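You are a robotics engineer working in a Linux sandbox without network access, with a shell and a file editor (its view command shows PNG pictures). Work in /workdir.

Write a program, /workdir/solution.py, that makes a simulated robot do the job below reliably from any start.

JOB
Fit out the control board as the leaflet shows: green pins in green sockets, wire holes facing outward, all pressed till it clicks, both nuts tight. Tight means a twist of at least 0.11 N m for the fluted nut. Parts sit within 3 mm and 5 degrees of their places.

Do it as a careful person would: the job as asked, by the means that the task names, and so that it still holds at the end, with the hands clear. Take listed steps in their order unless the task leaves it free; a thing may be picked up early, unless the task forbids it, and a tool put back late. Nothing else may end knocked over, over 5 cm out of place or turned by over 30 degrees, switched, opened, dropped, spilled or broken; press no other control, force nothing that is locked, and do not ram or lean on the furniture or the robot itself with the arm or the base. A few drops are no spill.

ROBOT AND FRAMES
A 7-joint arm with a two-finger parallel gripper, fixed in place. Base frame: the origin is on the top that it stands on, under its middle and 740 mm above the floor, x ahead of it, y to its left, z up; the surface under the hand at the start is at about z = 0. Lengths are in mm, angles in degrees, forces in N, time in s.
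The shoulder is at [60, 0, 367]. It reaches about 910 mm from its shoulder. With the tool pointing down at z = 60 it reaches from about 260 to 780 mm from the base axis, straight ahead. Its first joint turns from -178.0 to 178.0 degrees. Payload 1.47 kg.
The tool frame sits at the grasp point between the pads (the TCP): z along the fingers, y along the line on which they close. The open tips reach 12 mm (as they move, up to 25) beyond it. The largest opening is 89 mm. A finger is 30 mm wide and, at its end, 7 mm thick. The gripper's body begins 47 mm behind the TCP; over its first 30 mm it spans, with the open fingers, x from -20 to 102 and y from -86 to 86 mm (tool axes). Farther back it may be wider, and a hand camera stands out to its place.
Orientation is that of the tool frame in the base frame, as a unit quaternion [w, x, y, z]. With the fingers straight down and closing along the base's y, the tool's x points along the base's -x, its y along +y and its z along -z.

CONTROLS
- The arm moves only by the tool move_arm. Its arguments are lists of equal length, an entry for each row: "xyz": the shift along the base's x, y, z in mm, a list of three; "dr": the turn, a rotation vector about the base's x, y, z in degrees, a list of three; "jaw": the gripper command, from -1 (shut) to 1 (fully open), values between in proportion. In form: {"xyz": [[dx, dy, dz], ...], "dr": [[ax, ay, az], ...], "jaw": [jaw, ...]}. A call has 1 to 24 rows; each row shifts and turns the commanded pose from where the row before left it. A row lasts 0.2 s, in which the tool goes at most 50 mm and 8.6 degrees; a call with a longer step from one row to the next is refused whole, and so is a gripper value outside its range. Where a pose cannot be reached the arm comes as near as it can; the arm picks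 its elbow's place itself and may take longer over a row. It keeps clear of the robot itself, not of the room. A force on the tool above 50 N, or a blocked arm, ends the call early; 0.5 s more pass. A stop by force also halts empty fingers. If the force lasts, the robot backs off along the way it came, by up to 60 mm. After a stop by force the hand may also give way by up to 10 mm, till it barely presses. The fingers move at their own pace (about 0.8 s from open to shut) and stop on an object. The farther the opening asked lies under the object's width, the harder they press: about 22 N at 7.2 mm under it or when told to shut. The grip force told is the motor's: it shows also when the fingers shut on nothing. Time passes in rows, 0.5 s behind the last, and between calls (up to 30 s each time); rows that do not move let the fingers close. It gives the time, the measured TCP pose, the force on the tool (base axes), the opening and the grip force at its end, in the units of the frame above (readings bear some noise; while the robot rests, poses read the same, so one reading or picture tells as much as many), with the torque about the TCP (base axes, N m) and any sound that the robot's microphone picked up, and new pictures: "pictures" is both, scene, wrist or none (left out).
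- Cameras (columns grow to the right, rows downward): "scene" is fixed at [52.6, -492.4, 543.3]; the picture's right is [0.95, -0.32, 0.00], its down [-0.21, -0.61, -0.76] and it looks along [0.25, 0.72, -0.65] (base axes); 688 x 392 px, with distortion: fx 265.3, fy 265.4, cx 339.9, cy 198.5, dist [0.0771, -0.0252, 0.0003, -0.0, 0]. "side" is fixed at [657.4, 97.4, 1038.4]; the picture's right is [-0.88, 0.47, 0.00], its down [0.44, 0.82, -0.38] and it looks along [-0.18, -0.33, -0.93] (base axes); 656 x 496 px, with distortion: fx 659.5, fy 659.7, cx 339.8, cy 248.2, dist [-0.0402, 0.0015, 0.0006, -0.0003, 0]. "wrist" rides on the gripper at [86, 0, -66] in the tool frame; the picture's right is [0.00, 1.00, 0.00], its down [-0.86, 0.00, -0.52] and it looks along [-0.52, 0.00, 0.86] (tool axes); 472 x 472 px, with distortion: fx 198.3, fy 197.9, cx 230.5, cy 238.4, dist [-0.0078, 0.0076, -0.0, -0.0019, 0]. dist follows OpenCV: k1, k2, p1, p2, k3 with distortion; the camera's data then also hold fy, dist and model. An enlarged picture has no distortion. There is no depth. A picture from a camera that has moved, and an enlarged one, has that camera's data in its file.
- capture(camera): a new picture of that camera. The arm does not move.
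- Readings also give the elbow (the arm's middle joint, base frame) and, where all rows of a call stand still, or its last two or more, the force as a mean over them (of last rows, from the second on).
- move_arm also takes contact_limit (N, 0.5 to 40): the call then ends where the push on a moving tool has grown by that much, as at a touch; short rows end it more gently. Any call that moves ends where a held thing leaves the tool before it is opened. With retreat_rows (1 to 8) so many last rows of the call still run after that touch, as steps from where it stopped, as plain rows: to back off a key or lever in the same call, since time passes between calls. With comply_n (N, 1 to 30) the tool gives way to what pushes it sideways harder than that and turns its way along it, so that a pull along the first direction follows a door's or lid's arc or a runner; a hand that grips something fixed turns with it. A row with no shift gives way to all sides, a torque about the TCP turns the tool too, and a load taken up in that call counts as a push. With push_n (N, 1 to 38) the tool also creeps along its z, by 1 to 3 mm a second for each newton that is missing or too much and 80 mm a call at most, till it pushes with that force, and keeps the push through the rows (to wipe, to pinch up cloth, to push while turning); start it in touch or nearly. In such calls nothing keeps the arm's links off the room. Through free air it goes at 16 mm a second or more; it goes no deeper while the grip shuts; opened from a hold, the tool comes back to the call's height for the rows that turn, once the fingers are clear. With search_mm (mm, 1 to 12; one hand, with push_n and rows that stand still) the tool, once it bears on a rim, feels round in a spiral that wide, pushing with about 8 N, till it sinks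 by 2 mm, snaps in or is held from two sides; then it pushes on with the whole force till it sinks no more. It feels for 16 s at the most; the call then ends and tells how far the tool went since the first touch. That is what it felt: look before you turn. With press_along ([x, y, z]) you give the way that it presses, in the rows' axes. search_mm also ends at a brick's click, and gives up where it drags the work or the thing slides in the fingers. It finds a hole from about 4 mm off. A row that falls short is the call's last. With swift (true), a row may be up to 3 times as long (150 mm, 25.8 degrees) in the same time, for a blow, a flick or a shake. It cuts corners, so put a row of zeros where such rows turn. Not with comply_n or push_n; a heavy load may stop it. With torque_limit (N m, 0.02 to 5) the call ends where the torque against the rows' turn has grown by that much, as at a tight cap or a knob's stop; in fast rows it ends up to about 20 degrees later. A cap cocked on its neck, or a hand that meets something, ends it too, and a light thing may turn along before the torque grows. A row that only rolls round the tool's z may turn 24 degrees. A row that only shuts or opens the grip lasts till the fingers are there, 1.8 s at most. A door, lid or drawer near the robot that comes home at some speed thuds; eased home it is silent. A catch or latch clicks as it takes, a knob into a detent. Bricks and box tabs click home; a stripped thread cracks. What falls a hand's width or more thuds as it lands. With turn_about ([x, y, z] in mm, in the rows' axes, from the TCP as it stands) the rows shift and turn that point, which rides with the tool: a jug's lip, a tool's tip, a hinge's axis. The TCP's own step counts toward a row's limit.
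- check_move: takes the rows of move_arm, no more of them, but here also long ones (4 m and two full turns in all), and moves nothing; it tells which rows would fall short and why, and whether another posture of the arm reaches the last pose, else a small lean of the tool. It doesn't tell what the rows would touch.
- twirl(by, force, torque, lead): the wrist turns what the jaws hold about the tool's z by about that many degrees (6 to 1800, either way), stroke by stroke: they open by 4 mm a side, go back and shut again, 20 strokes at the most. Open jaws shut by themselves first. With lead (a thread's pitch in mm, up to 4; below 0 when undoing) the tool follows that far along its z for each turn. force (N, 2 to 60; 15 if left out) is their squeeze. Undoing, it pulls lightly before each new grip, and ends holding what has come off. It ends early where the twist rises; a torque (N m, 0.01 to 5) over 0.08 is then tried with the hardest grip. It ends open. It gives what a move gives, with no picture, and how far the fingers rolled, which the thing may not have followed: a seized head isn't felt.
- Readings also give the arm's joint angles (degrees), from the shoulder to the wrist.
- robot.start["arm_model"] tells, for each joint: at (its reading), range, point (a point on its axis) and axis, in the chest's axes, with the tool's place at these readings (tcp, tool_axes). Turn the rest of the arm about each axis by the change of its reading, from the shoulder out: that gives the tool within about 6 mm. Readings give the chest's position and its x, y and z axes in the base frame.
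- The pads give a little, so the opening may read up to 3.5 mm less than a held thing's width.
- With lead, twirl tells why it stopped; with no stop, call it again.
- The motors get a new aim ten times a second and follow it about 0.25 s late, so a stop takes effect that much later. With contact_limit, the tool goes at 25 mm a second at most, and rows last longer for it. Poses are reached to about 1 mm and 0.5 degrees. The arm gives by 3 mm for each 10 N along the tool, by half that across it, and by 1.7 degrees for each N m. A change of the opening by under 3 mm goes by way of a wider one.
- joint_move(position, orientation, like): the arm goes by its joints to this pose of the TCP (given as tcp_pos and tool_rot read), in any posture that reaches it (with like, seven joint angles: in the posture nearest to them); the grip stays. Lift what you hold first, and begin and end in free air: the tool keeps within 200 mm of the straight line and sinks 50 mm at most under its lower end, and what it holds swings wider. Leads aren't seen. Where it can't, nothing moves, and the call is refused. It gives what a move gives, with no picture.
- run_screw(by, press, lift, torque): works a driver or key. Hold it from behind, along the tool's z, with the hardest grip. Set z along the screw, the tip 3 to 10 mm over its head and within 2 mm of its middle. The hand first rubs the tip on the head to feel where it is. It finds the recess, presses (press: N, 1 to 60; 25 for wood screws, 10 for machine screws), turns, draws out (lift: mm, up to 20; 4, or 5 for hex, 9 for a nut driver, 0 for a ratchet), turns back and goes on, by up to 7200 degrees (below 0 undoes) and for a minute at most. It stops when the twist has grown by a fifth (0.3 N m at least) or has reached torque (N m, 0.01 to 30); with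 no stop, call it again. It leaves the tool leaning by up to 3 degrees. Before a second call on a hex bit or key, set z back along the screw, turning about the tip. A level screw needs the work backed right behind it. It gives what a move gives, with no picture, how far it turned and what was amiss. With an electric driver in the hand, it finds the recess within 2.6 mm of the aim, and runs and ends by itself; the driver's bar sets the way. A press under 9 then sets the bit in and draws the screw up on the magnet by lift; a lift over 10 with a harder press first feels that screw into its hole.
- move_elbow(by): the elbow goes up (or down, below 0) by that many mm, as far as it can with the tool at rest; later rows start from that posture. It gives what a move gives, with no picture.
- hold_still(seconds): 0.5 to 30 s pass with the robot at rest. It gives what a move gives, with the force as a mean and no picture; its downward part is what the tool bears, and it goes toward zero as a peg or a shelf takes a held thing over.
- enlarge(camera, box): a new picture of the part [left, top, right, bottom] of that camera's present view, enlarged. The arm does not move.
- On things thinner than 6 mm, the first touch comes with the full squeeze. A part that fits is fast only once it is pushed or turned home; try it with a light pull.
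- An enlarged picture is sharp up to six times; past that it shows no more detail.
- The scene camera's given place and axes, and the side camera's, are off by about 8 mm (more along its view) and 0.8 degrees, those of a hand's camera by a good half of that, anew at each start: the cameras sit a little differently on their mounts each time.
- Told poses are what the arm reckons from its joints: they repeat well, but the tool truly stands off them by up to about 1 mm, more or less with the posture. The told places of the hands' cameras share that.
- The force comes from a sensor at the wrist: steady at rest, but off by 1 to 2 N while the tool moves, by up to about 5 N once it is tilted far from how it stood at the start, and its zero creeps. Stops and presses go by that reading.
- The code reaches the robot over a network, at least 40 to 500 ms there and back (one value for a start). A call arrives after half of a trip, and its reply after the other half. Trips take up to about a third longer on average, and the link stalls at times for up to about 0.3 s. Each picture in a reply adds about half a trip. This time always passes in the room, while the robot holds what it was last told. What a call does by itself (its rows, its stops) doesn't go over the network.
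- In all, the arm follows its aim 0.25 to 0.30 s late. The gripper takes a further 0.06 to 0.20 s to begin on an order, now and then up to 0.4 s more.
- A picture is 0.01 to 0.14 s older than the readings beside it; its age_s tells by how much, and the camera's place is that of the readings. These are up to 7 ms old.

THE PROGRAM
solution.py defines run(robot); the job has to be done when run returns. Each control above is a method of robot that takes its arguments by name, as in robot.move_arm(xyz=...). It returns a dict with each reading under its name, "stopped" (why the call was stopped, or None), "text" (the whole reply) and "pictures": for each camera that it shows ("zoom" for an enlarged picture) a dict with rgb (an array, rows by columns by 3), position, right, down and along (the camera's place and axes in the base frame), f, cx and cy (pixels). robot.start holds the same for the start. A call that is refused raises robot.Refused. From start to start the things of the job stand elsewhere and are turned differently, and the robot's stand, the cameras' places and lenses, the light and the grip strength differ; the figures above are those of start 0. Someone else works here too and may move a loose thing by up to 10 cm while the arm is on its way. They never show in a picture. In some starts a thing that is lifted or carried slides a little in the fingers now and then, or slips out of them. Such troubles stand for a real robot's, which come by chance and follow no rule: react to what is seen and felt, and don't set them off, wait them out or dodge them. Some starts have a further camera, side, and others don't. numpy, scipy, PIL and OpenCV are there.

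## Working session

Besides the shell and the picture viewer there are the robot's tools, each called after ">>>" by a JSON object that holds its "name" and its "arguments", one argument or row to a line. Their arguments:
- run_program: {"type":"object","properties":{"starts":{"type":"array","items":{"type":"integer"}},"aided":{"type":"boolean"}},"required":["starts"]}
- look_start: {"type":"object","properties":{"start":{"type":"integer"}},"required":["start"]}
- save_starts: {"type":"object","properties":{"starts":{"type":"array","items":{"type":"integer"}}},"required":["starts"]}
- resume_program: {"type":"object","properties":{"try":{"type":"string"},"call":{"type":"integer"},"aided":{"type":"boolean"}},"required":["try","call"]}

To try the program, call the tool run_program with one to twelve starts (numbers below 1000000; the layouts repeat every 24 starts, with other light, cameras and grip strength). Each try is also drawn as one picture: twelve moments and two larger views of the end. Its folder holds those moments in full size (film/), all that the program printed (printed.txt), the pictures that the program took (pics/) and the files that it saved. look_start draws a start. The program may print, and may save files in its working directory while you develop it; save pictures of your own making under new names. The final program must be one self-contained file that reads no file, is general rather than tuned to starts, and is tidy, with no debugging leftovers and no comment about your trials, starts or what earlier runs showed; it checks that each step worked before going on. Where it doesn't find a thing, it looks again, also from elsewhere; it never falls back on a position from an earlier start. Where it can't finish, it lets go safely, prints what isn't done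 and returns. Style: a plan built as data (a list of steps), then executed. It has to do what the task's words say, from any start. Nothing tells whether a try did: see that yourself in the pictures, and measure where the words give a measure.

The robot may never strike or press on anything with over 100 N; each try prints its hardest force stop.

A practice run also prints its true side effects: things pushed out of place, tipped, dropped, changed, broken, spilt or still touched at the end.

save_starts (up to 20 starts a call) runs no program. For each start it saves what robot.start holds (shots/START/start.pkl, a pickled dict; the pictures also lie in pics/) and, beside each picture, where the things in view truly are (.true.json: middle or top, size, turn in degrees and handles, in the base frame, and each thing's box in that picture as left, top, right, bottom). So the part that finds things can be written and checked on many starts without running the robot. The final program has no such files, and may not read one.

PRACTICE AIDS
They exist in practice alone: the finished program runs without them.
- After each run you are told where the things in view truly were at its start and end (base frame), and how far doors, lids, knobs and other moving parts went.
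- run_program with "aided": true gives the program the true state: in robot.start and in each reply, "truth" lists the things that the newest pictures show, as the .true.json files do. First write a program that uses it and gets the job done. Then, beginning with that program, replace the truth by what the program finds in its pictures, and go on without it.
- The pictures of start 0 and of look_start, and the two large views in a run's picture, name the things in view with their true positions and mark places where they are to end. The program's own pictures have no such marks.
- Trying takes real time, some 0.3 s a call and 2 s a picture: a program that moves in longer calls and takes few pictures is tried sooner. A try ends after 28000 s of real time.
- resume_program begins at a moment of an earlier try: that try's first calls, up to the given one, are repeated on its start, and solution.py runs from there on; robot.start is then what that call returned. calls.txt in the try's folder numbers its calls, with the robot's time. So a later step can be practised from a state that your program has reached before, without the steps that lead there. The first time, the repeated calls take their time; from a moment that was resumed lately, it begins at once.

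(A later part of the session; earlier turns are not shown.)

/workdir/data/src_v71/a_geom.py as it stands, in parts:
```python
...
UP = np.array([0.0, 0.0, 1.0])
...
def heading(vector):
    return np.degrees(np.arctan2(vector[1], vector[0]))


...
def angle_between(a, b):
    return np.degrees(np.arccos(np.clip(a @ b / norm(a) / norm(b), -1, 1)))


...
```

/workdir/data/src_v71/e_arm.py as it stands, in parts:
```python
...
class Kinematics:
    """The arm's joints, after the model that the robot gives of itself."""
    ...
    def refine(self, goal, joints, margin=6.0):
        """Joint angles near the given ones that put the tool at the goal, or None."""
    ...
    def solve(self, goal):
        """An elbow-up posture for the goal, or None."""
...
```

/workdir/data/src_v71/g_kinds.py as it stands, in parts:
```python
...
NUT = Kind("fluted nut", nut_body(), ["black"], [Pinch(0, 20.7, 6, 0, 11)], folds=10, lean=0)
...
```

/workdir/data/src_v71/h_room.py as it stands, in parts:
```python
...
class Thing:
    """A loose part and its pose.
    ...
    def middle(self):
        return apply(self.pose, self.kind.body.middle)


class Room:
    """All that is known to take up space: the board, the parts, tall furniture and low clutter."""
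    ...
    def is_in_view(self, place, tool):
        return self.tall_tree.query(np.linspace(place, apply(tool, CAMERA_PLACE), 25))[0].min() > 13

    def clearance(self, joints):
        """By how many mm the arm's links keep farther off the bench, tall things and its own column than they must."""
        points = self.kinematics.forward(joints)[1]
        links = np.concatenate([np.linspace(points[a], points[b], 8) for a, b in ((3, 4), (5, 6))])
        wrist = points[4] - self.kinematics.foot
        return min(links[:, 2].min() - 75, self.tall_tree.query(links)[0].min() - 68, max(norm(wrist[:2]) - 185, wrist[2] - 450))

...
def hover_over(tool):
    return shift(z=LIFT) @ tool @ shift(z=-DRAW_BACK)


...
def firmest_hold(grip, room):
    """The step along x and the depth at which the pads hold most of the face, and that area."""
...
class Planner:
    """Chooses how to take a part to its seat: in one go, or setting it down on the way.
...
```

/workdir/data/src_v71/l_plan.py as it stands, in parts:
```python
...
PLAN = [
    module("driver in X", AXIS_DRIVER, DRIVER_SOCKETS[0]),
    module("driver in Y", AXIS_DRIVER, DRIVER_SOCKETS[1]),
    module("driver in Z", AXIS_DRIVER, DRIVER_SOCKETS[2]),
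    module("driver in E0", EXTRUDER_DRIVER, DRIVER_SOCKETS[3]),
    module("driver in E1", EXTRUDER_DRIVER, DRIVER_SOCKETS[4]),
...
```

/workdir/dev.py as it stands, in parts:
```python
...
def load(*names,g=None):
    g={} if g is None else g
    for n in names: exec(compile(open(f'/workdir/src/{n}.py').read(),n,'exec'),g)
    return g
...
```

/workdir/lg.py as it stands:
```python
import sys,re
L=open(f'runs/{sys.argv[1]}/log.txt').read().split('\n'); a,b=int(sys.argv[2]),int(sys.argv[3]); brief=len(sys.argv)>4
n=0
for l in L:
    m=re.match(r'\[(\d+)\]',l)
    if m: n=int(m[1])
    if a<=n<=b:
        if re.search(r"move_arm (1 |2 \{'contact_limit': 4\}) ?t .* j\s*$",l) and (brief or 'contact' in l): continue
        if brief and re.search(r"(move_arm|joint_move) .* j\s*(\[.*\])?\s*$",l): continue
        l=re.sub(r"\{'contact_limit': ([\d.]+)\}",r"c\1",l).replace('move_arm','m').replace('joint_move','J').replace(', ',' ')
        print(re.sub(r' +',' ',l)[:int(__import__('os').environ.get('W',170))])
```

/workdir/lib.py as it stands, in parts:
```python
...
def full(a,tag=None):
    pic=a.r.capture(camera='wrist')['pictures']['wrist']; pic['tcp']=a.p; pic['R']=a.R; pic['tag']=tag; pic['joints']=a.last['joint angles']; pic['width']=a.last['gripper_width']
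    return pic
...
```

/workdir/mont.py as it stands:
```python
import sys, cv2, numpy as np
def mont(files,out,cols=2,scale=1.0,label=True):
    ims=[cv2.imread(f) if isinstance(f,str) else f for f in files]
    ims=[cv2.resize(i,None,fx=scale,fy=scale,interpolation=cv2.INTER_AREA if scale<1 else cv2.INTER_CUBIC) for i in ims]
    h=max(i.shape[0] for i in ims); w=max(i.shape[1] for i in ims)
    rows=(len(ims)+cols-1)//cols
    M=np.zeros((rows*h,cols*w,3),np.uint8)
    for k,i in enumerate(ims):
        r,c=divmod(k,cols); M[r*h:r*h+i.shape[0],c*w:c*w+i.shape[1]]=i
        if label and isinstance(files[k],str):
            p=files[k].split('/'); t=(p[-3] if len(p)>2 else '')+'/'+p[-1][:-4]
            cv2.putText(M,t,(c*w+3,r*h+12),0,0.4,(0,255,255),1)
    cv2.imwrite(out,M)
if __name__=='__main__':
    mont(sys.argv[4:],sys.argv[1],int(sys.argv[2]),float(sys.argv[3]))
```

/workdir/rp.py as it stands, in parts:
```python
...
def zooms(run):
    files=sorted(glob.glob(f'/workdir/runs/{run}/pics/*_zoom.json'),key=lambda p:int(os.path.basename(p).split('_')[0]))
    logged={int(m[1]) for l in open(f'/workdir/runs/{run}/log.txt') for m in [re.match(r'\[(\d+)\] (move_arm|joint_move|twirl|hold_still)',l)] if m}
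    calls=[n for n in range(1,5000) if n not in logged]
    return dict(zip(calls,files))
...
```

```bash
cd /workdir && cat t_plan.py | head -40; W=200 python3 lg.py 033_start17 795 845 | cut -c1-200 | head -40;  W=200 python3 lg.py 033_start17 869 884 | cut -c1-200;  W=200 python3 lg.py 033_start17 975 1003 | cut -c1-200; grep -n "def hand_boxes" -A22 src/c_models.py
```

```text
from dev import *
import sys,time,os
ONLY=os.environ.get('ONLY','')
globals().update(load('a_geom','b_colour','b_shape','c_models','d_vision','dx_find','e_arm','f_eye','g_kinds','h_room','i_scout','j_hand','k_fit','l_plan'))
def world(s):
    w=pickle.load(open(f'data/world{s}.pkl','rb')); room=Room(Kinematics(w['start'])); room.board=w['board']; room.tall=w['tall']; room.tall_tree=KDTree(room.tall); room.clutter=w['clutter']; room.bare=w['bare']
    room.loose=[Thing(globals()[n],p) for n,p in w['loose']]
    for t in room.loose:
        if t.kind is SPACER: room.clutter=room.clutter[norm((room.clutter-t.middle())[:,:2],axis=1)>40]
    return room
def lean(T): return angle_between(T[:3,2],-UP)
def simulate(room,thing,seat):
    out=''
    for n in range(4):
        t=time.time(); c=None
        for least in (thing.kind.firm,.6*thing.kind.firm):
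            c=c or Planner(room,thing,seat,least,()).first_carry()
        if c is None: return out+'NONE(%.0f,%.0f %.0fs)'%(*thing.middle()[:2],time.time()-t)
        out+='%s%.0f/%.0f w%.0f a%.0f%s '%('>' if n else '',lean(thing.pose@c.tool),lean(c.goal.pose@c.tool),c.width,c.cost*10,('P' if c.goal.pose[2,3]>35 and c.goal.onward else '')+(' %.0fs'%(time.time()-t) if time.time()-t>1.5 else ''))
        thing.pose=c.goal.pose
        if c.goal.onward is None: break
    return out
if __name__=='__main__':
  for s in map(int,sys.argv[1:]):
    room=world(s); L=[]
    for st in PLAN:
        kind,seat=st.kind,st.seat
        thing=min([t for t in room.loose if t.kind is kind],key=lambda t:abs(norm(t.middle()-room.kinematics.foot)-500))
        L.append(kind.name[:2].upper()+kind.name.split()[-1][:1]+' '+simulate(room,thing,st.seat) if ONLY in kind.name else ''); room.loose.remove(thing); room.fitted.append(st)
    print(s,'|'.join(filter(None,L)),flush=True)
[796] twirl {'by': 1300 'force': 15 'torque': 0.15 'lead': 0.8} t 1233.1 [525.4 -287.4 85.4] F [-0.3 -0.4 0.3] w 31.7 0.0 j {'fingers rolled': 1080.0 'strokes': 7} 
[797] m 7 c8 t 1235.3 [524.9 -287.5 110.6] F [-0.1 -0.2 0.0] w 31.7 0.0 j 
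[798] m 4 t 1236.8 [524.4 -286.5 174.9] F [-0.2 -0.2 0.3] w 31.7 0.1 j 
[799] m 1 t 1237.8 [524.4 -286.4 174.7] F [-0.4 -0.1 0.5] w 31.7 0.0 j 
[800] J t 1245.6 [526.1 -287.0 175.6] F [-0.2 -0.2 0.3] w 31.7 0.1 j [ -33 26 2 109 -1 46 -166] 
[801] m 1 t 1246.6 [526.1 -286.9 175.4] F [-0.3 -0.3 0.2] w 31.7 0.0 j 
[802] sight BOARD d [ 0.18 0.7 -0. ] [-0.01 0.03 -0.04] q 0.74 a 0.76
[803] sight NUT d [-0.03 -0.08 2.02] [ 0.13 -0.2 -6.42] q 0.63 a 0.79
[803] sight NUT d [ 0.03 -0.2 2.04] [-0.11 -0.06 0.48] q 0.36 a 0.73
[803] sight NUT d [-0.01 -0.2 1.81] [-0.13 -0.09 2.58] q 0.71 a 0.80
[803] sight NUT d [-0.29 0.16 -1.11] [ 0.02 -0.33 -5.34] q 0.60 a 0.78
[803] sight NUT d [-0.27 0.08 -1.17] [-0.22 -0.23 0.78] q 0.38 a 0.73
[803] sight NUT d [-0.24 0.02 -1.46] [-0.19 -0.21 2.43] q 0.72 a 0.80
[803] -- gap_seen 2.5 2s
[804] m 17 c4 t 1252.1 [526.0 -287.7 99.9] F [-0.3 0.0 0.2] w 31.7 0.1 j 
[805] m 4 c4 t 1253.6 [526.7 -286.1 84.8] F [0.0 -0.2 0.5] w 31.7 0.0 j 
[807] twirl {'by': 1300 'force': 15 'torque': 0.15 'lead': 0.8} t 1314.3 [525.5 -287.3 84.8] F [-0.8 -0.1 0.1] w 30.8 0.2 j the twist at the wrist rose to the torque asked for {'fingers rolled': 926.0
[808] m 6 c8 t 1316.3 [525.9 -287.4 110.2] F [0.0 -0.3 0.1] w 30.8 0.1 j 
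[809] m 4 t 1317.8 [525.5 -286.3 174.5] F [-0.3 -0.3 0.5] w 30.8 0.0 j 
[810] sight BOARD d [-0.32 -0.71 0. ] [ 0.03 -0. -0.03] q 0.60 a 0.66
[811] sight NUT d [0.06 0.03 0.03] [-0.01 0.01 -2.64] q 0.68 a 0.65
[811] sight NUT d [0.09 0.02 0.19] [ 0.08 0.2 -0.23] q 0.36 a 0.60
[811] sight NUT d [0.11 0.04 0.22] [0.4 0.17 6.21] q 0.61 a 0.65
[811] sight NUT d [ 0.41 -0.03 -3.17] [ 0.01 0.12 -2.65] q 0.69 a 0.65
[811] sight NUT d [ 0.49 -0.07 -2.87] [ 0.09 0.38 -0.15] q 0.37 a 0.59
[811] sight NUT d [ 0.53 -0.05 -2.82] [0.37 0.31 5.46] q 0.58 a 0.64
[811] -- gap_seen 0.8 3s
[811] -- attempt DONE first nut 179s
[811] -- standing_in False 0s
[811] -- drag_clear [160.13 -39.22 6.01] 0s
[811] !! choose TROUBLE the fluted nut could not be gripped where it lay
[811] !! attempt TROUBLE the fluted nut could not be gripped where it lay
[812] J t 1332.0 [468.3 -297.8 256.5] F [-0.8 -0.5 0.0] w 30.8 0.1 j [-33 3 -4 131 1 31 0] 
[813] m 1 t 1332.9 [468.6 -297.8 256.1] F [-0.6 -0.7 0.3] w 30.8 0.1 j 
[814] m 1 t 1334.6 [468.6 -297.8 256.0] F [-0.6 -0.8 0.2] w 88.7 0.1 j 
[815] sight BOARD d [0.03 0.36 0. ] [ 0.01 -0.02 0.06] q 0.77 a 0.63
[815] -- likenesses fluted nut [] 0s
[815] -- leads fluted nut [] 0s
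[816] J t 1336.7 [445.5 -296.2 144.8] F [-1.0 -0.2 -0.3] w 88.7 0.1 j [-37 15 0 138 1 11 -1] 
[817] m 1 t 1337.6 [445.7 -296.2 145.1] F [-1.2 -0.5 -0.3] w 88.7 0.0 j 
[869] -- leads fluted nut [array([162. -38. 5.]) array([ 166. -155. 4.])] 0s
[870] J REFUSED it found no way there; nothing moved
[871] J t 1541.0 [309.1 -90.8 312.1] F [0.2 -0.7 0.4] w 88.7 0.1 j [-32 -42 4 155 13 68 -51] 
[872] m 1 t 1541.9 [309.6 -90.6 312.3] F [0.0 -0.6 0.7] w 88.7 0.2 j 
[873] J REFUSED it found no way there; nothing moved
[874] J REFUSED it found no way there; nothing moved
[875] m 16 t 1546.2 [248.1 -122.7 281.8] F [-0.5 -0.6 0.6] w 88.7 0.0 j 
[876] J REFUSED it found no way there; nothing moved
[877] m 24 t 1551.8 [197.1 -140.7 249.2] F [-0.5 -1.0 0.3] w 88.7 0.0 j 
[878] m 3 t 1553.2 [191.7 -143.2 245.0] F [-0.6 -0.8 0.5] w 88.7 0.0 j 
[879] m 1 t 1554.1 [191.8 -143.2 245.1] F [-0.6 -0.9 0.5] w 88.7 0.0 j 
[880] search NUT 3 at [ 165.9 -157.87 6.03] yaw -35 tilt 180 q 0.06 a 0.58 0.4s
[880] -- examine False 6s
[881] J t 1557.3 [285.5 -294.0 345.0] F [-0.1 -0.7 0.3] w 88.7 0.0 j [-52 -20 -1 134 0 66 0] 
[882] m 1 t 1558.3 [285.1 -293.7 345.0] F [-0.2 -0.7 0.4] w 88.7 0.0 j 
[883] -- leads fluted nut [array([164. -43. 5.]) array([ 168. -154. 5.]) array([ 225. -155. 5.]) array([ 1. -105. 4.]) array([ 379. -251. 22.]) array([ 397. -300. 23.]) array([ 461. -244. 25.]) array(
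[883] -- examine False 0s
[884] J t 1561.4 [383.9 -288.6 106.3] F [-0.8 -0.8 -0.1] w 88.7 0.1 j [-43 16 0 148 -3 1 2] 
[975] askew NUT at [ 474.43 -252. 27.15] tilt 83 q 0.00 a 0.57 7.4s 
[975] -- likenesses fluted nut [] 11s
[976] J t 1820.0 [438.7 -348.1 135.2] F [-0.7 -0.4 -0.1] w 88.7 0.2 j [-42 20 0 132 0 12 0] 
[977] m 1 t 1820.9 [438.6 -347.8 135.2] F [-0.8 -0.8 -0.5] w 88.7 0.0 j 
[978] m 1 t 1821.9 [438.7 -347.8 135.2] F [-0.8 -0.8 -0.4] w 88.7 0.1 j 
[979] askew NUT at [ 443.52 -320.27 41.06] tilt 133 q 0.25 a 0.64 8.0s 
[979] -- likenesses fluted nut [array([ 444. -320. 41.])] 11s
[980] J t 1831.2 [430.1 -308.7 124.2] F [-0.7 -0.4 -0.2] w 88.7 0.1 j [-40 18 0 139 -1 8 1] 
[981] m 1 t 1832.2 [430.2 -309.1 124.2] F [-0.7 -0.6 -0.3] w 88.7 0.1 j 
[982] m 1 t 1833.1 [430.1 -309.1 124.2] F [-0.5 -0.7 -0.3] w 88.7 0.1 j 
[983] search NUT 3 at [ 427.77 -318.24 6.02] yaw 63 tilt 180 q 0.12 a 0.84 0.5s
[983] askew NUT at [ 433.81 -320.18 43.25] tilt 146 q 0.31 a 0.67 9.1s 
[983] -- examine False 13s
[984] J t 1844.3 [500.3 -290.2 135.5] F [-0.9 -0.6 -0.3] w 88.7 0.1 j [-35 22 2 130 -2 13 2] 
[985] m 1 t 1845.2 [499.9 -290.4 135.5] F [-1.0 -0.7 -0.2] w 88.7 0.1 j 
[986] m 1 t 1846.2 [499.9 -290.4 135.5] F [-0.6 -0.4 -0.3] w 88.7 0.0 j 
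[987] askew NUT at [ 504.97 -319.58 39.22] tilt 132 q 0.15 a 0.78 7.9s 
[987] -- likenesses fluted nut [] 12s
[988] J t 1855.5 [500.0 -347.8 134.8] F [-1.0 -0.5 -0.1] w 88.7 0.0 j [-39 27 0 122 -1 16 1] 
[989] m 1 t 1856.4 [500.2 -347.3 135.2] F [-0.9 -0.5 -0.3] w 88.7 0.0 j 
[990] m 1 t 1857.3 [500.3 -347.3 135.1] F [-1.2 -0.4 -0.2] w 88.7 0.1 j 
[991] askew NUT at [ 500.54 -310.8 26.55] tilt 114 q 0.19 a 0.66 9.7s 
[991] -- likenesses fluted nut [] 13s
[991] -- seek fluted nut False 512s
[991] -- recover 517s
[991] -- standing_in False 0s
[992] J t 1868.7 [437.8 -289.5 135.7] F [-1.1 -0.7 -0.4] w 88.7 0.0 j [-38 15 0 141 -1 9 1] 
[993] m 1 t 1869.6 [437.9 -289.6 135.1] F [-1.0 -0.8 -0.2] w 88.7 0.1 j 
[994] m 1 t 1870.5 [437.9 -289.6 135.2] F [-1.0 -1.0 -0.1] w 88.7 0.1 j 
[995] askew NUT at [ 434.04 -319.41 35.59] tilt 152 q 0.18 a 0.76 7.3s 
[995] -- likenesses fluted nut [array([ 434. -319. 36.])] 11s
[996] J t 1879.1 [421.2 -307.8 118.5] F [-1.0 -0.3 -0.3] w 88.7 0.1 j [-40 18 0 141 0 6 0] 
[997] m 1 t 1880.0 [421.4 -307.8 118.9] F [-1.0 -0.3 -0.1] w 88.7 0.1 j 
[998] m 1 t 1881.0 [421.4 -307.8 118.9] F [-0.7 -0.5 -0.5] w 88.7 0.2 j 
[999] search NUT 3 at [ 428.1 -318.23 6.02] yaw -88 tilt 180 q 0.09 a 0.84 0.5s
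[999] askew NUT at [ 436.72 -319.93 17.36] tilt 79 q 0.61 a 0.82 9.8s 
[1000] J t 1892.9 [341.4 -307.0 119.3] F [-1.0 -0.3 -0.5] w 88.7 0.2 j [-56 11 8 152 6 1 -13] 
[1001] m 1 t 1893.8 [341.9 -307.5 119.5] F [-1.0 -0.3 -0.1] w 88.7 0.1 j 
[1002] triangulated NUT moved [-0.43 0.34 -2.51] tilt 80 
[1002] -- examine True 19s
[1002] -- seek fluted nut True 31s
[1002] -- drag_clear [ 436.29 -319.59 14.85] 0s
[1002] !! choose TROUBLE the fluted nut could not be gripped where it lay
[1002] !! attempt TROUBLE the fluted nut could not be gripped where it lay
[1003] m 7 c8 t 1907.8 [336.8 -303.4 143.3] F [-0.8 -0.9 -0.1] w 88.7 0.1 j 
109:def hand_boxes(width, opening):
110-    """Boxes (low and high corner, tool frame) round the hand while its fingers go from an opening to a width."""
111-    tip, inner, outer = tip_reach(width), width / 2 + 1.2, opening / 2
112-    halves = [(15.3, inner, outer + 7, -26, tip), (8.2, inner, outer + 13.7, -26, tip - 7.8),
113-              (12, inner, outer + 20, -45, -10), (12, 0, outer + 36, -50, -24)]
114-    boxes = [[(-x, min(side * a, side * b), back), (x, max(side * a, side * b), front)]
115-             for x, a, b, back, front in halves for side in (-1, 1)]
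116-    knuckle = 62 + 0.3 * opening
117-    boxes += [[(-12, -knuckle, -82), (12, knuckle, -38)], [(-29, -55, -85), (29, 55, -44)], [(-41, -56, -250), (41, 56, -80)],
118-              [(72, -17, -104), (113, 17, -60)], [(30, -13, -132), (100, 13, -82)], [(-60, -28, -126), (-30, 28, -79)]]
119-    return np.array(boxes, float)
120-
121-
```

```bash
cd /workdir && cat > t_near.py <<'E'
from rp import *
import sys,time
def world(run):
    w=pickle.load(open(f'runs/{run}/world.pkl','rb')); room=Room(Kinematics(w['start'])); room.board=w['board']; room.tall=w['tall']; room.tall_tree=KDTree(room.tall); room.clutter=w['clutter']; room.bare=w['bare']
    room.loose=[Thing(globals()[n],p) for n,p in w['loose']]; room.w=w
    return room
def lean(T): return angle_between(T[:3,2],-UP)
if __name__=='__main__':
    room=world('033_start17'); K=room.kinematics; print(K.foot,K.points,K.range)
    nut=min([t for t in room.loose if t.kind is NUT],key=lambda t:norm(t.middle()))
    print(nut.middle())
    P=Planner(room,nut,PLAN[15].seat,26,()); st=P.start
    for k in st.costs:
        g=NUT.grips[k]; r=np.minimum(g.room,st.room(k)); tool,area=firmest_hold(g,r); T=nut.pose@tool
        j=K.solve(T); j2=None if j is None else K.refine(hover_over(T),j)
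        if j is not None or area>11 and lean(T)>25 and abs(heading(T[:3,2])-160)<25:
            print('lean %.0f to %.0f xdir %.0f area %.0f'%(lean(T),heading(T[:3,2]),heading(T[:3,0]),area),None if j is None else (j.round(),room.clearance(j).round()),None if j2 is None else (j2.round(),room.clearance(j2).round()), room.is_in_view(nut.middle(),T))
    t=room.tall; print(t[norm(t[:,:2]-K.foot[:2],axis=1)<260].round()[::8]); 
    im=np.full((700,700,3),255,np.uint8)
    for pts,c in ((room.bare,(0,200,0)),(room.clutter,(255,0,0)),(room.tall,(0,0,255)),(nut.middle()[None],(0,0,0))):
        for p in pts: cv2.circle(im,(int(350-p[1]),int(500-p[0])),2,c,-1)
    cv2.imwrite('tmp/m1.png',im)
E
python3 t_near.py | head -90
```

```text
[60.  0.  0.] [[  60.     0.   367. ]
 [  60.     0.   367. ]
 [ -20.6   88.7  634.4]
 [  14.7   56.2  655.8]
 [ 260.8 -181.   575.6]
 [ 260.8 -181.   575.6]
 [ 315.1 -234.1  478.5]] [[-175.  175.]
 [-116.  118.]
 [-175.  175.]
 [  -3.  181.]
 [-175.  175.]
 [ -95.  178.]
 [-175.  175.]]
[160.13 -39.22   6.01]
lean 60 to -122 xdir 58 area 0 (array([ 43.,  29.,  -5., 147., -18.,  63.,  -4.]), np.float64(32.0)) (array([ 44.,  23.,  -3., 138., -14.,  78.,  -6.]), np.float64(88.0)) True
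lean 45 to -122 xdir 58 area 0 (array([ 38.,   9.,  -6., 163., -22.,  53.,  -6.]), np.float64(27.0)) (array([ 40.,  -2.,  -2., 155., -15.,  71., -10.]), np.float64(78.0)) True
lean 30 to -122 xdir 58 area 0 (array([ 43., -25., -20., 175., -27.,  59., -11.]), np.float64(-22.0)) (array([ 48., -35., -15., 165., -19.,  79., -12.]), np.float64(23.0)) True
lean 15 to -122 xdir 58 area 0 (array([ 67., -96., -48., 175., -47., 115.,   6.]), np.float64(-1.0)) (array([ 81., -86., -35., 160., -32., 118.,  12.]), np.float64(38.0)) True
lean 0 to -151 xdir 58 area 0 (array([ -73., -104.,   24.,  175.,   25.,  109., -128.]), np.float64(-23.0)) (array([ -81.,  -91.,   16.,  158.,   18.,  111., -132.]), np.float64(36.0)) True
lean 15 to 58 xdir 58 area 0 (array([-142., -107.,   53.,  173.,   50.,  126.,  164.]), np.float64(12.0)) (array([-157.,  -95.,   38.,  158.,   35.,  125.,  156.]), np.float64(38.0)) False
lean 30 to 58 xdir 58 area 0 (array([-148.,  -43.,   70.,  172.,   55.,   76.,  169.]), np.float64(-4.0)) (array([-151.,  -51.,   54.,  162.,   39.,   92.,  169.]), np.float64(23.0)) False
lean 45 to 58 xdir 58 area 0 (array([-131.,   10.,   31.,  159.,   13.,   55., -169.]), np.float64(60.0)) None False
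lean 60 to 58 xdir 58 area 0 (array([-129.,   35.,   22.,  141.,    4.,   64., -165.]), np.float64(68.0)) (array([-131.,   29.,   23.,  132.,    4.,   79., -165.]), np.float64(88.0)) False
lean 60 to -86 xdir 94 area 0 (array([ 79.,  21.,  -5., 152., -17.,  66.,  -4.]), np.float64(23.0)) (array([ 81.,  16.,  -2., 142., -13.,  81.,  -6.]), np.float64(99.0)) False
lean 45 to -86 xdir 94 area 0 (array([ 73.,  -7.,  -6., 169., -22.,  61.,  -8.]), np.float64(9.0)) (array([ 76., -15.,  -2., 159., -15.,  79., -11.]), np.float64(54.0)) False
lean 30 to -86 xdir 94 area 0 (array([ 65., -51.,  -1., 175., -15.,  83., -24.]), np.float64(3.0)) (array([ 67., -48.,   2., 160., -11.,  95., -24.]), np.float64(65.0)) True
lean 15 to -86 xdir 94 area 0 (array([ 67., -91., -16., 173., -24., 111., -31.]), np.float64(-18.0)) (array([ 73., -77., -11., 156., -18., 115., -28.]), np.float64(42.0)) False
lean 0 to -151 xdir 94 area 0 (array([ -64.,  -97.,   23.,  175.,   23.,  102., -155.]), np.float64(-15.0)) (array([ -71.,  -86.,   16.,  158.,   17.,  107., -159.]), np.float64(43.0)) True
lean 30 to 94 xdir 94 area 0 (array([ -65.,   -9.,    1.,  165.,   14.,   53., -169.]), np.float64(32.0)) (array([ -67.,  -18.,   -1.,  155.,   10.,   72., -167.]), np.float64(64.0)) False
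lean 45 to 94 xdir 94 area 0 (array([ -95.,   17.,   25.,  147.,    6.,   61., -168.]), np.float64(104.0)) (array([ -97.,   11.,   25.,  137.,    7.,   77., -168.]), np.float64(128.0)) True
lean 60 to 94 xdir 94 area 0 (array([ -92.,   40.,   18.,  134.,    2.,   66., -166.]), np.float64(48.0)) (array([ -93.,   36.,   19.,  125.,    2.,   80., -166.]), np.float64(55.0)) True
lean 60 to -50 xdir 130 area 0 (array([121.,  14.,  -2., 159., -10.,  67.,  -2.]), np.float64(27.0)) (array([122.,   9.,  -1., 148.,  -8.,  83.,  -4.]), np.float64(100.0)) False
lean 45 to -50 xdir 130 area 0 (array([130., -24., -19., 175., -18.,  74.,  -1.]), np.float64(-22.0)) (array([134., -28., -16., 162., -12.,  90.,  -2.]), np.float64(25.0)) False
lean 30 to -50 xdir 130 area 0 (array([120., -71.,  -8., 174., -13., 106., -10.]), np.float64(-14.0)) (array([124., -59.,  -6., 158., -10., 111.,  -9.]), np.float64(36.0)) False
lean 15 to 130 xdir 130 area 0 (array([   8.,  -46.,  -61.,  175.,  -43.,   58., -136.]), np.float64(-22.0)) (array([   8.,  -58.,  -46.,  166.,  -30.,   79., -136.]), np.float64(32.0)) False
lean 30 to 130 xdir 130 area 0 (array([ -75.,   10.,   34.,  164.,   -1.,   37., -169.]), np.float64(30.0)) (array([  -1.,   -9.,  -40.,  158.,   -0.,   58., -169.]), np.float64(64.0)) True
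lean 45 to 130 xdir 130 area 0 (array([ -65.,   30.,   21.,  149.,   -7.,   48., -166.]), np.float64(69.0)) (array([ -69.,   20.,   26.,  143.,   -2.,   65., -169.]), np.float64(118.0)) True
lean 60 to 130 xdir 130 area 0 (array([ -64.,   45.,   19.,  132.,   -7.,   66., -166.]), np.float64(27.0)) (array([ -65.,   40.,   21.,  123.,   -5.,   80., -167.]), np.float64(82.0)) True
lean 60 to -14 xdir 166 area 0 (array([168.,  13.,   1., 163.,   3.,  65.,   0.]), np.float64(20.0)) (array([168.,   7.,   0., 152.,   2.,  81.,   1.]), np.float64(90.0)) False
lean 45 to -14 xdir 166 area 0 (array([165., -29.,   5., 175.,   5.,  79.,   0.]), np.float64(-25.0)) (array([164., -29.,   4., 161.,   3.,  93.,   0.]), np.float64(27.0)) False
lean 30 to -14 xdir 166 area 0 (array([137., -88.,  32., 175.,  17., 119., -30.]), np.float64(-33.0)) (array([127., -74.,  28., 159.,  11., 119., -34.]), np.float64(15.0)) False
lean 15 to 166 xdir 166 area 0 (array([-65., -38.,  64., 175.,  46.,  52., 146.]), np.float64(-20.0)) (array([-62., -54.,  48., 167.,  33.,  76., 146.]), np.float64(14.0)) False
lean 30 to 166 xdir 166 area 0 (array([  7.,  20., -18., 164.,  15.,  28., 166.]), np.float64(18.0)) (array([ 77.,   9., -91., 161.,  11.,  50., 169.]), np.float64(53.0)) False
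lean 45 to 166 xdir 166 area 0 (array([  8.,  32., -20., 148.,  15.,  49., 166.]), np.float64(61.0)) (array([ 16.,  22., -30., 142.,  10.,  65., 169.]), np.float64(120.0)) True
lean 60 to 166 xdir 166 area 0 (array([  7.,  46., -20., 129.,  14.,  69., 166.]), np.float64(27.0)) (array([  7.,  42., -23., 120.,  11.,  82., 167.]), np.float64(82.0)) True
lean 60 to 22 xdir -158 area 0 (array([-146.,   17.,    4.,  156.,   14.,   66.,    3.]), np.float64(36.0)) (array([-147.,   11.,    1.,  146.,   11.,   82.,    5.]), np.float64(105.0)) False
lean 45 to 22 xdir -158 area 0 (array([-140.,  -16.,    4.,  175.,   18.,   65.,    8.]), np.float64(-20.0)) (array([-143.,  -23.,    2.,  164.,   12.,   83.,   10.]), np.float64(26.0)) False
lean 30 to 22 xdir -158 area 0 (array([-136.,  -63.,    2.,  174.,   13.,   97.,   21.]), np.float64(3.0)) (array([-138.,  -55.,   -0.,  158.,   10.,  105.,   20.]), np.float64(50.0)) False
lean 15 to 22 xdir -158 area 0 (array([-145., -109.,   18.,  172.,   25.,  130.,   19.]), np.float64(-48.0)) (array([-150.,  -89.,   12.,  156.,   17.,  127.,   16.]), np.float64(27.0)) False
lean 0 to -151 xdir -158 area 0 (array([-44., -94.,  21., 175.,  22.,  99., 116.]), np.float64(-10.0)) (array([-51., -84.,  15., 158.,  15., 104., 113.]), np.float64(46.0)) False
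lean 30 to -158 xdir -158 area 0 (array([ 27.,  19., -21., 168.,  -3.,  23., 167.]), np.float64(-1.0)) (array([-40.,  -5.,  46., 165.,  -6.,  47., 169.]), np.float64(32.0)) False
lean 45 to -158 xdir -158 area 2 (array([ 30.,  29., -20., 159.,   0.,  38., 166.]), np.float64(39.0)) (array([ 38.,  15., -28., 153.,  -4.,  58., 169.]), np.float64(87.0)) False
lean 60 to -158 xdir -158 area 0 (array([ 32.,  43., -18., 133.,   3.,  65., 166.]), np.float64(32.0)) (array([ 33.,  39., -20., 124.,   2.,  79., 166.]), np.float64(86.0)) True
lean 60 to 58 xdir -122 area 0 (array([-108.,   23.,    5.,  147.,   16.,   69.,    5.]), np.float64(72.0)) (array([-109.,   19.,    3.,  137.,   13.,   83.,    7.]), np.float64(119.0)) False
lean 45 to 58 xdir -122 area 0 (array([-103.,   -2.,    6.,  164.,   20.,   62.,    8.]), np.float64(35.0)) (array([-105.,   -9.,    3.,  154.,   15.,   79.,   11.]), np.float64(80.0)) False
lean 15 to 58 xdir -122 area 0 (array([-91., -82.,  13., 174.,  21., 101.,  34.]), np.float64(-8.0)) (array([-95., -72.,   8., 157.,  16., 107.,  32.]), np.float64(47.0)) False
lean 0 to -151 xdir -122 area 0 (array([ -48., -100.,   24.,  175.,   24.,  105.,   77.]), np.float64(-18.0)) (array([-56., -88.,  16., 158.,  17., 109.,  73.]), np.float64(40.0)) False
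lean 30 to -122 xdir -122 area 0 (array([ -6.,  -3.,  32., 173., -22.,  38., 169.]), np.float64(-10.0)) (array([  1., -24.,  35., 167.,   0.,  61., 153.]), np.float64(18.0)) True
lean 45 to -122 xdir -122 area 0 (array([ 64.,  21., -26., 157.,  -8.,  47., 166.]), np.float64(27.0)) (array([ 69.,   9., -29., 150., -10.,  65., 168.]), np.float64(88.0)) True
lean 60 to -122 xdir -122 area 0 (array([ 62.,  38., -19., 136.,  -4.,  66., 166.]), np.float64(59.0)) (array([ 63.,  33., -19., 126.,  -4.,  80., 166.]), np.float64(114.0)) True
lean 60 to 94 xdir -86 area 0 (array([-76.,  29.,   4., 135.,  12.,  75.,   6.]), np.float64(86.0)) (array([-77.,  27.,   3., 123.,  10.,  89.,   7.]), np.float64(89.0)) True
lean 45 to 94 xdir -86 area 0 (array([-73.,   6.,   5., 153.,  14.,  65.,   8.]), np.float64(88.0)) (array([-74.,   1.,   3., 142.,  11.,  81.,   9.]), np.float64(117.0)) True
lean 30 to 94 xdir -86 area 0 (array([-63., -18.,   4., 173.,  18.,  54.,  13.]), np.float64(-10.0)) (array([-66., -28.,   2., 163.,  12.,  74.,  15.]), np.float64(21.0)) False
lean 0 to -151 xdir -86 area 0 (array([ -54., -107.,   25.,  175.,   25.,  111.,   34.]), np.float64(-26.0)) (array([-62., -92.,  16., 158.,  18., 113.,  30.]), np.float64(34.0)) True
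lean 15 to -86 xdir -86 area 0 (array([ 65., -79., -10., 173., -17.,  99., 150.]), np.float64(-4.0)) (array([ 69., -69.,  -6., 157., -13., 106., 151.]), np.float64(51.0)) True
lean 45 to -86 xdir -86 area 0 (array([118.,   8., -45., 164., -14.,  54., 169.]), np.float64(14.0)) None False
lean 60 to -86 xdir -86 area 0 (array([104.,  33., -24., 145.,  -3.,  63., 165.]), np.float64(24.0)) (array([106.,  27., -26., 136.,  -4.,  78., 165.]), np.float64(104.0)) False
lean 60 to 130 xdir -50 area 0 (array([-45.,  33.,   2., 133.,   6.,  73.,   3.]), np.float64(79.0)) (array([-45.,  31.,   2., 122.,   5.,  87.,   4.]), np.float64(134.0)) True
lean 45 to 130 xdir -50 area 0 (array([-42.,  16.,   3., 154.,   8.,  54.,   3.]), np.float64(79.0)) (array([-43.,   8.,   1., 146.,   6.,  71.,   4.]), np.float64(106.0)) True
lean 30 to 130 xdir -50 area 0 (array([-40., -10.,   2., 167.,   8.,  53.,   6.]), np.float64(20.0)) (array([-41., -20.,   1., 157.,   6.,  72.,   7.]), np.float64(54.0)) True
lean 30 to -50 xdir -50 area 0 (array([114., -56.,   0., 173.,  -8.,  92., 166.]), np.float64(14.0)) (array([115., -50.,   1., 157.,  -6., 102., 166.]), np.float64(60.0)) False
lean 45 to -50 xdir -50 area 0 (array([ 52.,  -8.,  66., 175.,  -4.,  52., 169.]), np.float64(-23.0)) (array([ 64., -28.,  60., 165.,  11.,  75., 154.]), np.float64(27.0)) False
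lean 60 to -50 xdir -50 area 0 (array([147.,  27., -24., 153.,   2.,  62., 168.]), np.float64(14.0)) (array([151.,  21., -28., 144.,   0.,  78., 169.]), np.float64(95.0)) False
lean 60 to 166 xdir -14 area 0 (array([-16.,  34.,  -1., 134.,  -2.,  71.,  -1.]), np.float64(69.0)) (array([-16.,  31.,  -0., 124.,  -1.,  85.,  -1.]), np.float64(124.0)) True
lean 45 to 166 xdir -14 area 0 (array([-16.,  20.,  -1., 155.,  -2.,  49.,  -1.]), np.float64(69.0)) (array([-16.,  10.,  -0., 148.,  -2.,  67.,  -1.]), np.float64(101.0)) True
lean 30 to 166 xdir -14 area 0 (array([-17.,  -1.,  -1., 170.,  -3.,  41.,  -1.]), np.float64(5.0)) (array([-17., -16.,  -0., 162.,  -2.,  64.,  -2.]), np.float64(39.0)) True
lean 30 to -14 xdir -14 area 0 (array([138., -73.,  35., 175.,  21., 105., 155.]), np.float64(-1.0)) (array([129., -64.,  30., 158.,  14., 110., 153.]), np.float64(40.0)) False
lean 60 to -14 xdir -14 area 0 (array([ 136.,   25.,   28.,  152.,  -10.,   67., -168.]), np.float64(21.0)) (array([ 129.,   21.,   37.,  142.,   -7.,   82., -169.]), np.float64(102.0)) False
lean 60 to -158 xdir 22 area 0 (array([ 13.,  33.,  -3., 139., -10.,  68.,  -4.]), np.float64(69.0)) (array([ 14.,  29.,  -2., 129.,  -8.,  82.,  -5.]), np.float64(124.0)) True
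lean 45 to -158 xdir 22 area 0 (array([  9.,  20.,  -4., 159., -15.,  46.,  -2.]), np.float64(48.0)) (array([  9.,   8.,  -1., 153., -11.,  64.,  -5.]), np.float64(89.0)) True
lean 30 to -158 xdir 22 area 0 (array([  3.,  -3.,  -4., 173., -18.,  39.,  -6.]), np.float64(-12.0)) (array([  4., -20.,   0., 166.,  -9.,  63., -11.]), np.float64(19.0)) True
lean 0 to -151 xdir 22 area 0 (array([ -76., -110.,   24.,  175.,   25.,  115.,  -96.]), np.float64(-33.0)) (array([ -84.,  -94.,   16.,  158.,   17.,  115., -100.]), np.float64(32.0)) True
lean 15 to 22 xdir 22 area 0 (array([-151., -100.,   21.,  174.,   24.,  120., -169.]), np.float64(-37.0)) (array([-152.,  -82.,   12.,  158.,   16.,  118., -167.]), np.float64(25.0)) False
lean 30 to 22 xdir 22 area 0 (array([ -86.,  -81.,  -65.,  175.,  -37.,   95., -113.]), np.float64(-23.0)) (array([ -76.,  -81.,  -54.,  161.,  -25.,  104., -109.]), np.float64(55.0)) False
lean 60 to 22 xdir 22 area 0 (array([-169.,   28.,   22.,  149.,    3.,   65., -168.]), np.float64(27.0)) None False
[[-110.    0.  100.]
 [-100.  -80.   30.]
 [-100.   30.  100.]
 [ -90.  -80.   40.]
 [ -90.  -60.   70.]Exception ignored on flushing sys.stdout:
BrokenPipeError: [Errno 32] Broken pipe
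```

View /workdir/tmp/m1.png

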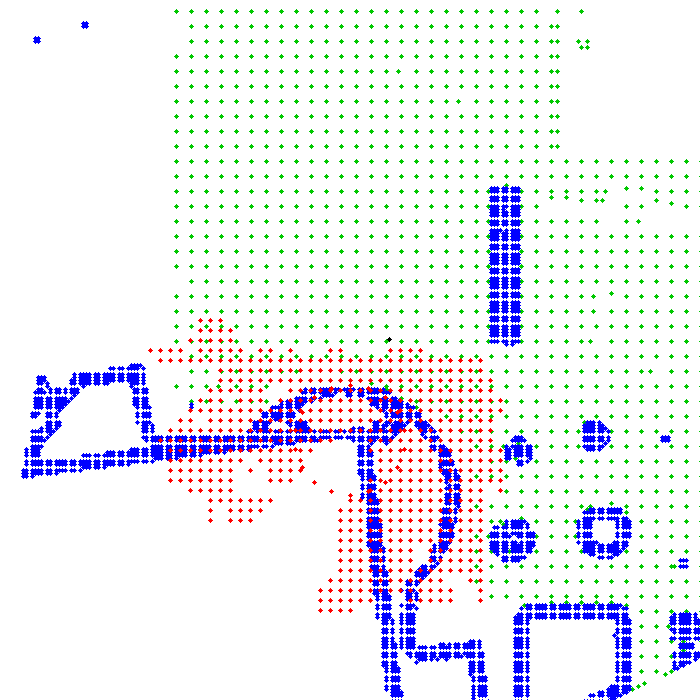

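```bash
cd /workdir && python3 - <<'E'
from t_near import *
import matplotlib
E
python3 - <<'E'
from t_near import *
runs=['033_start%d'%s for s in range(12,18)]
ims=[]
for r in runs:
    room=world(r); t=room.tall[:-18*16]; t=t[norm(t[:,:2],axis=1)<300]
    im=np.full((330,640,3),255,np.uint8)
    for p in t:
        cv2.circle(im,(int(norm(p[:2])),int(320-p[2]*0.7)),1,(0,0,255),-1)
        cv2.circle(im,(int(470-p[1]*0.8),int(200-p[0]*0.8)),2,(int(min(255,p[2])),0,int(255-min(255,p[2]))),-1)
    for th in room.loose: p=th.middle(); cv2.circle(im,(int(470-p[1]*0.8),int(200-p[0]*0.8)),4,(0,160,0),-1)
    for rr in (100,200): cv2.line(im,(rr,0),(rr,330),(200,200,200)); cv2.circle(im,(470,200),int(rr*.8),(200,200,200))
    cv2.putText(im,r,(5,15),0,0.5,(0,0,0)); ims.append(im)
cv2.imwrite('tmp/m1.png',np.vstack([np.hstack(ims[i:i+2]) for i in (0,2,4)]))
z=zooms('033_start17'); mont([z[c][:-5]+'.png' for c in (869,883,898)]+['runs/033_start17/pics/000_wrist.png'],'tmp/m2.jpg',2,1.3)
E
ls runs/033_start17/pics | head -5; ls runs/033_start17/film
```

```text
000_scene.json
000_scene.png
000_side.json
000_side.png
000_wrist.json
00_0s.png
01_70s.png
02_127s.png
03_260s.png
04_509s.png
05_700s.png
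06_969s.png
07_1233s.png
08_1731s.png
09_2387s.png
10_2669s.png
11_3060s.pngTraceback (most recent call last):
  File "<stdin>", line 2, in <module>
ModuleNotFoundError: No module named 'matplotlib'
```

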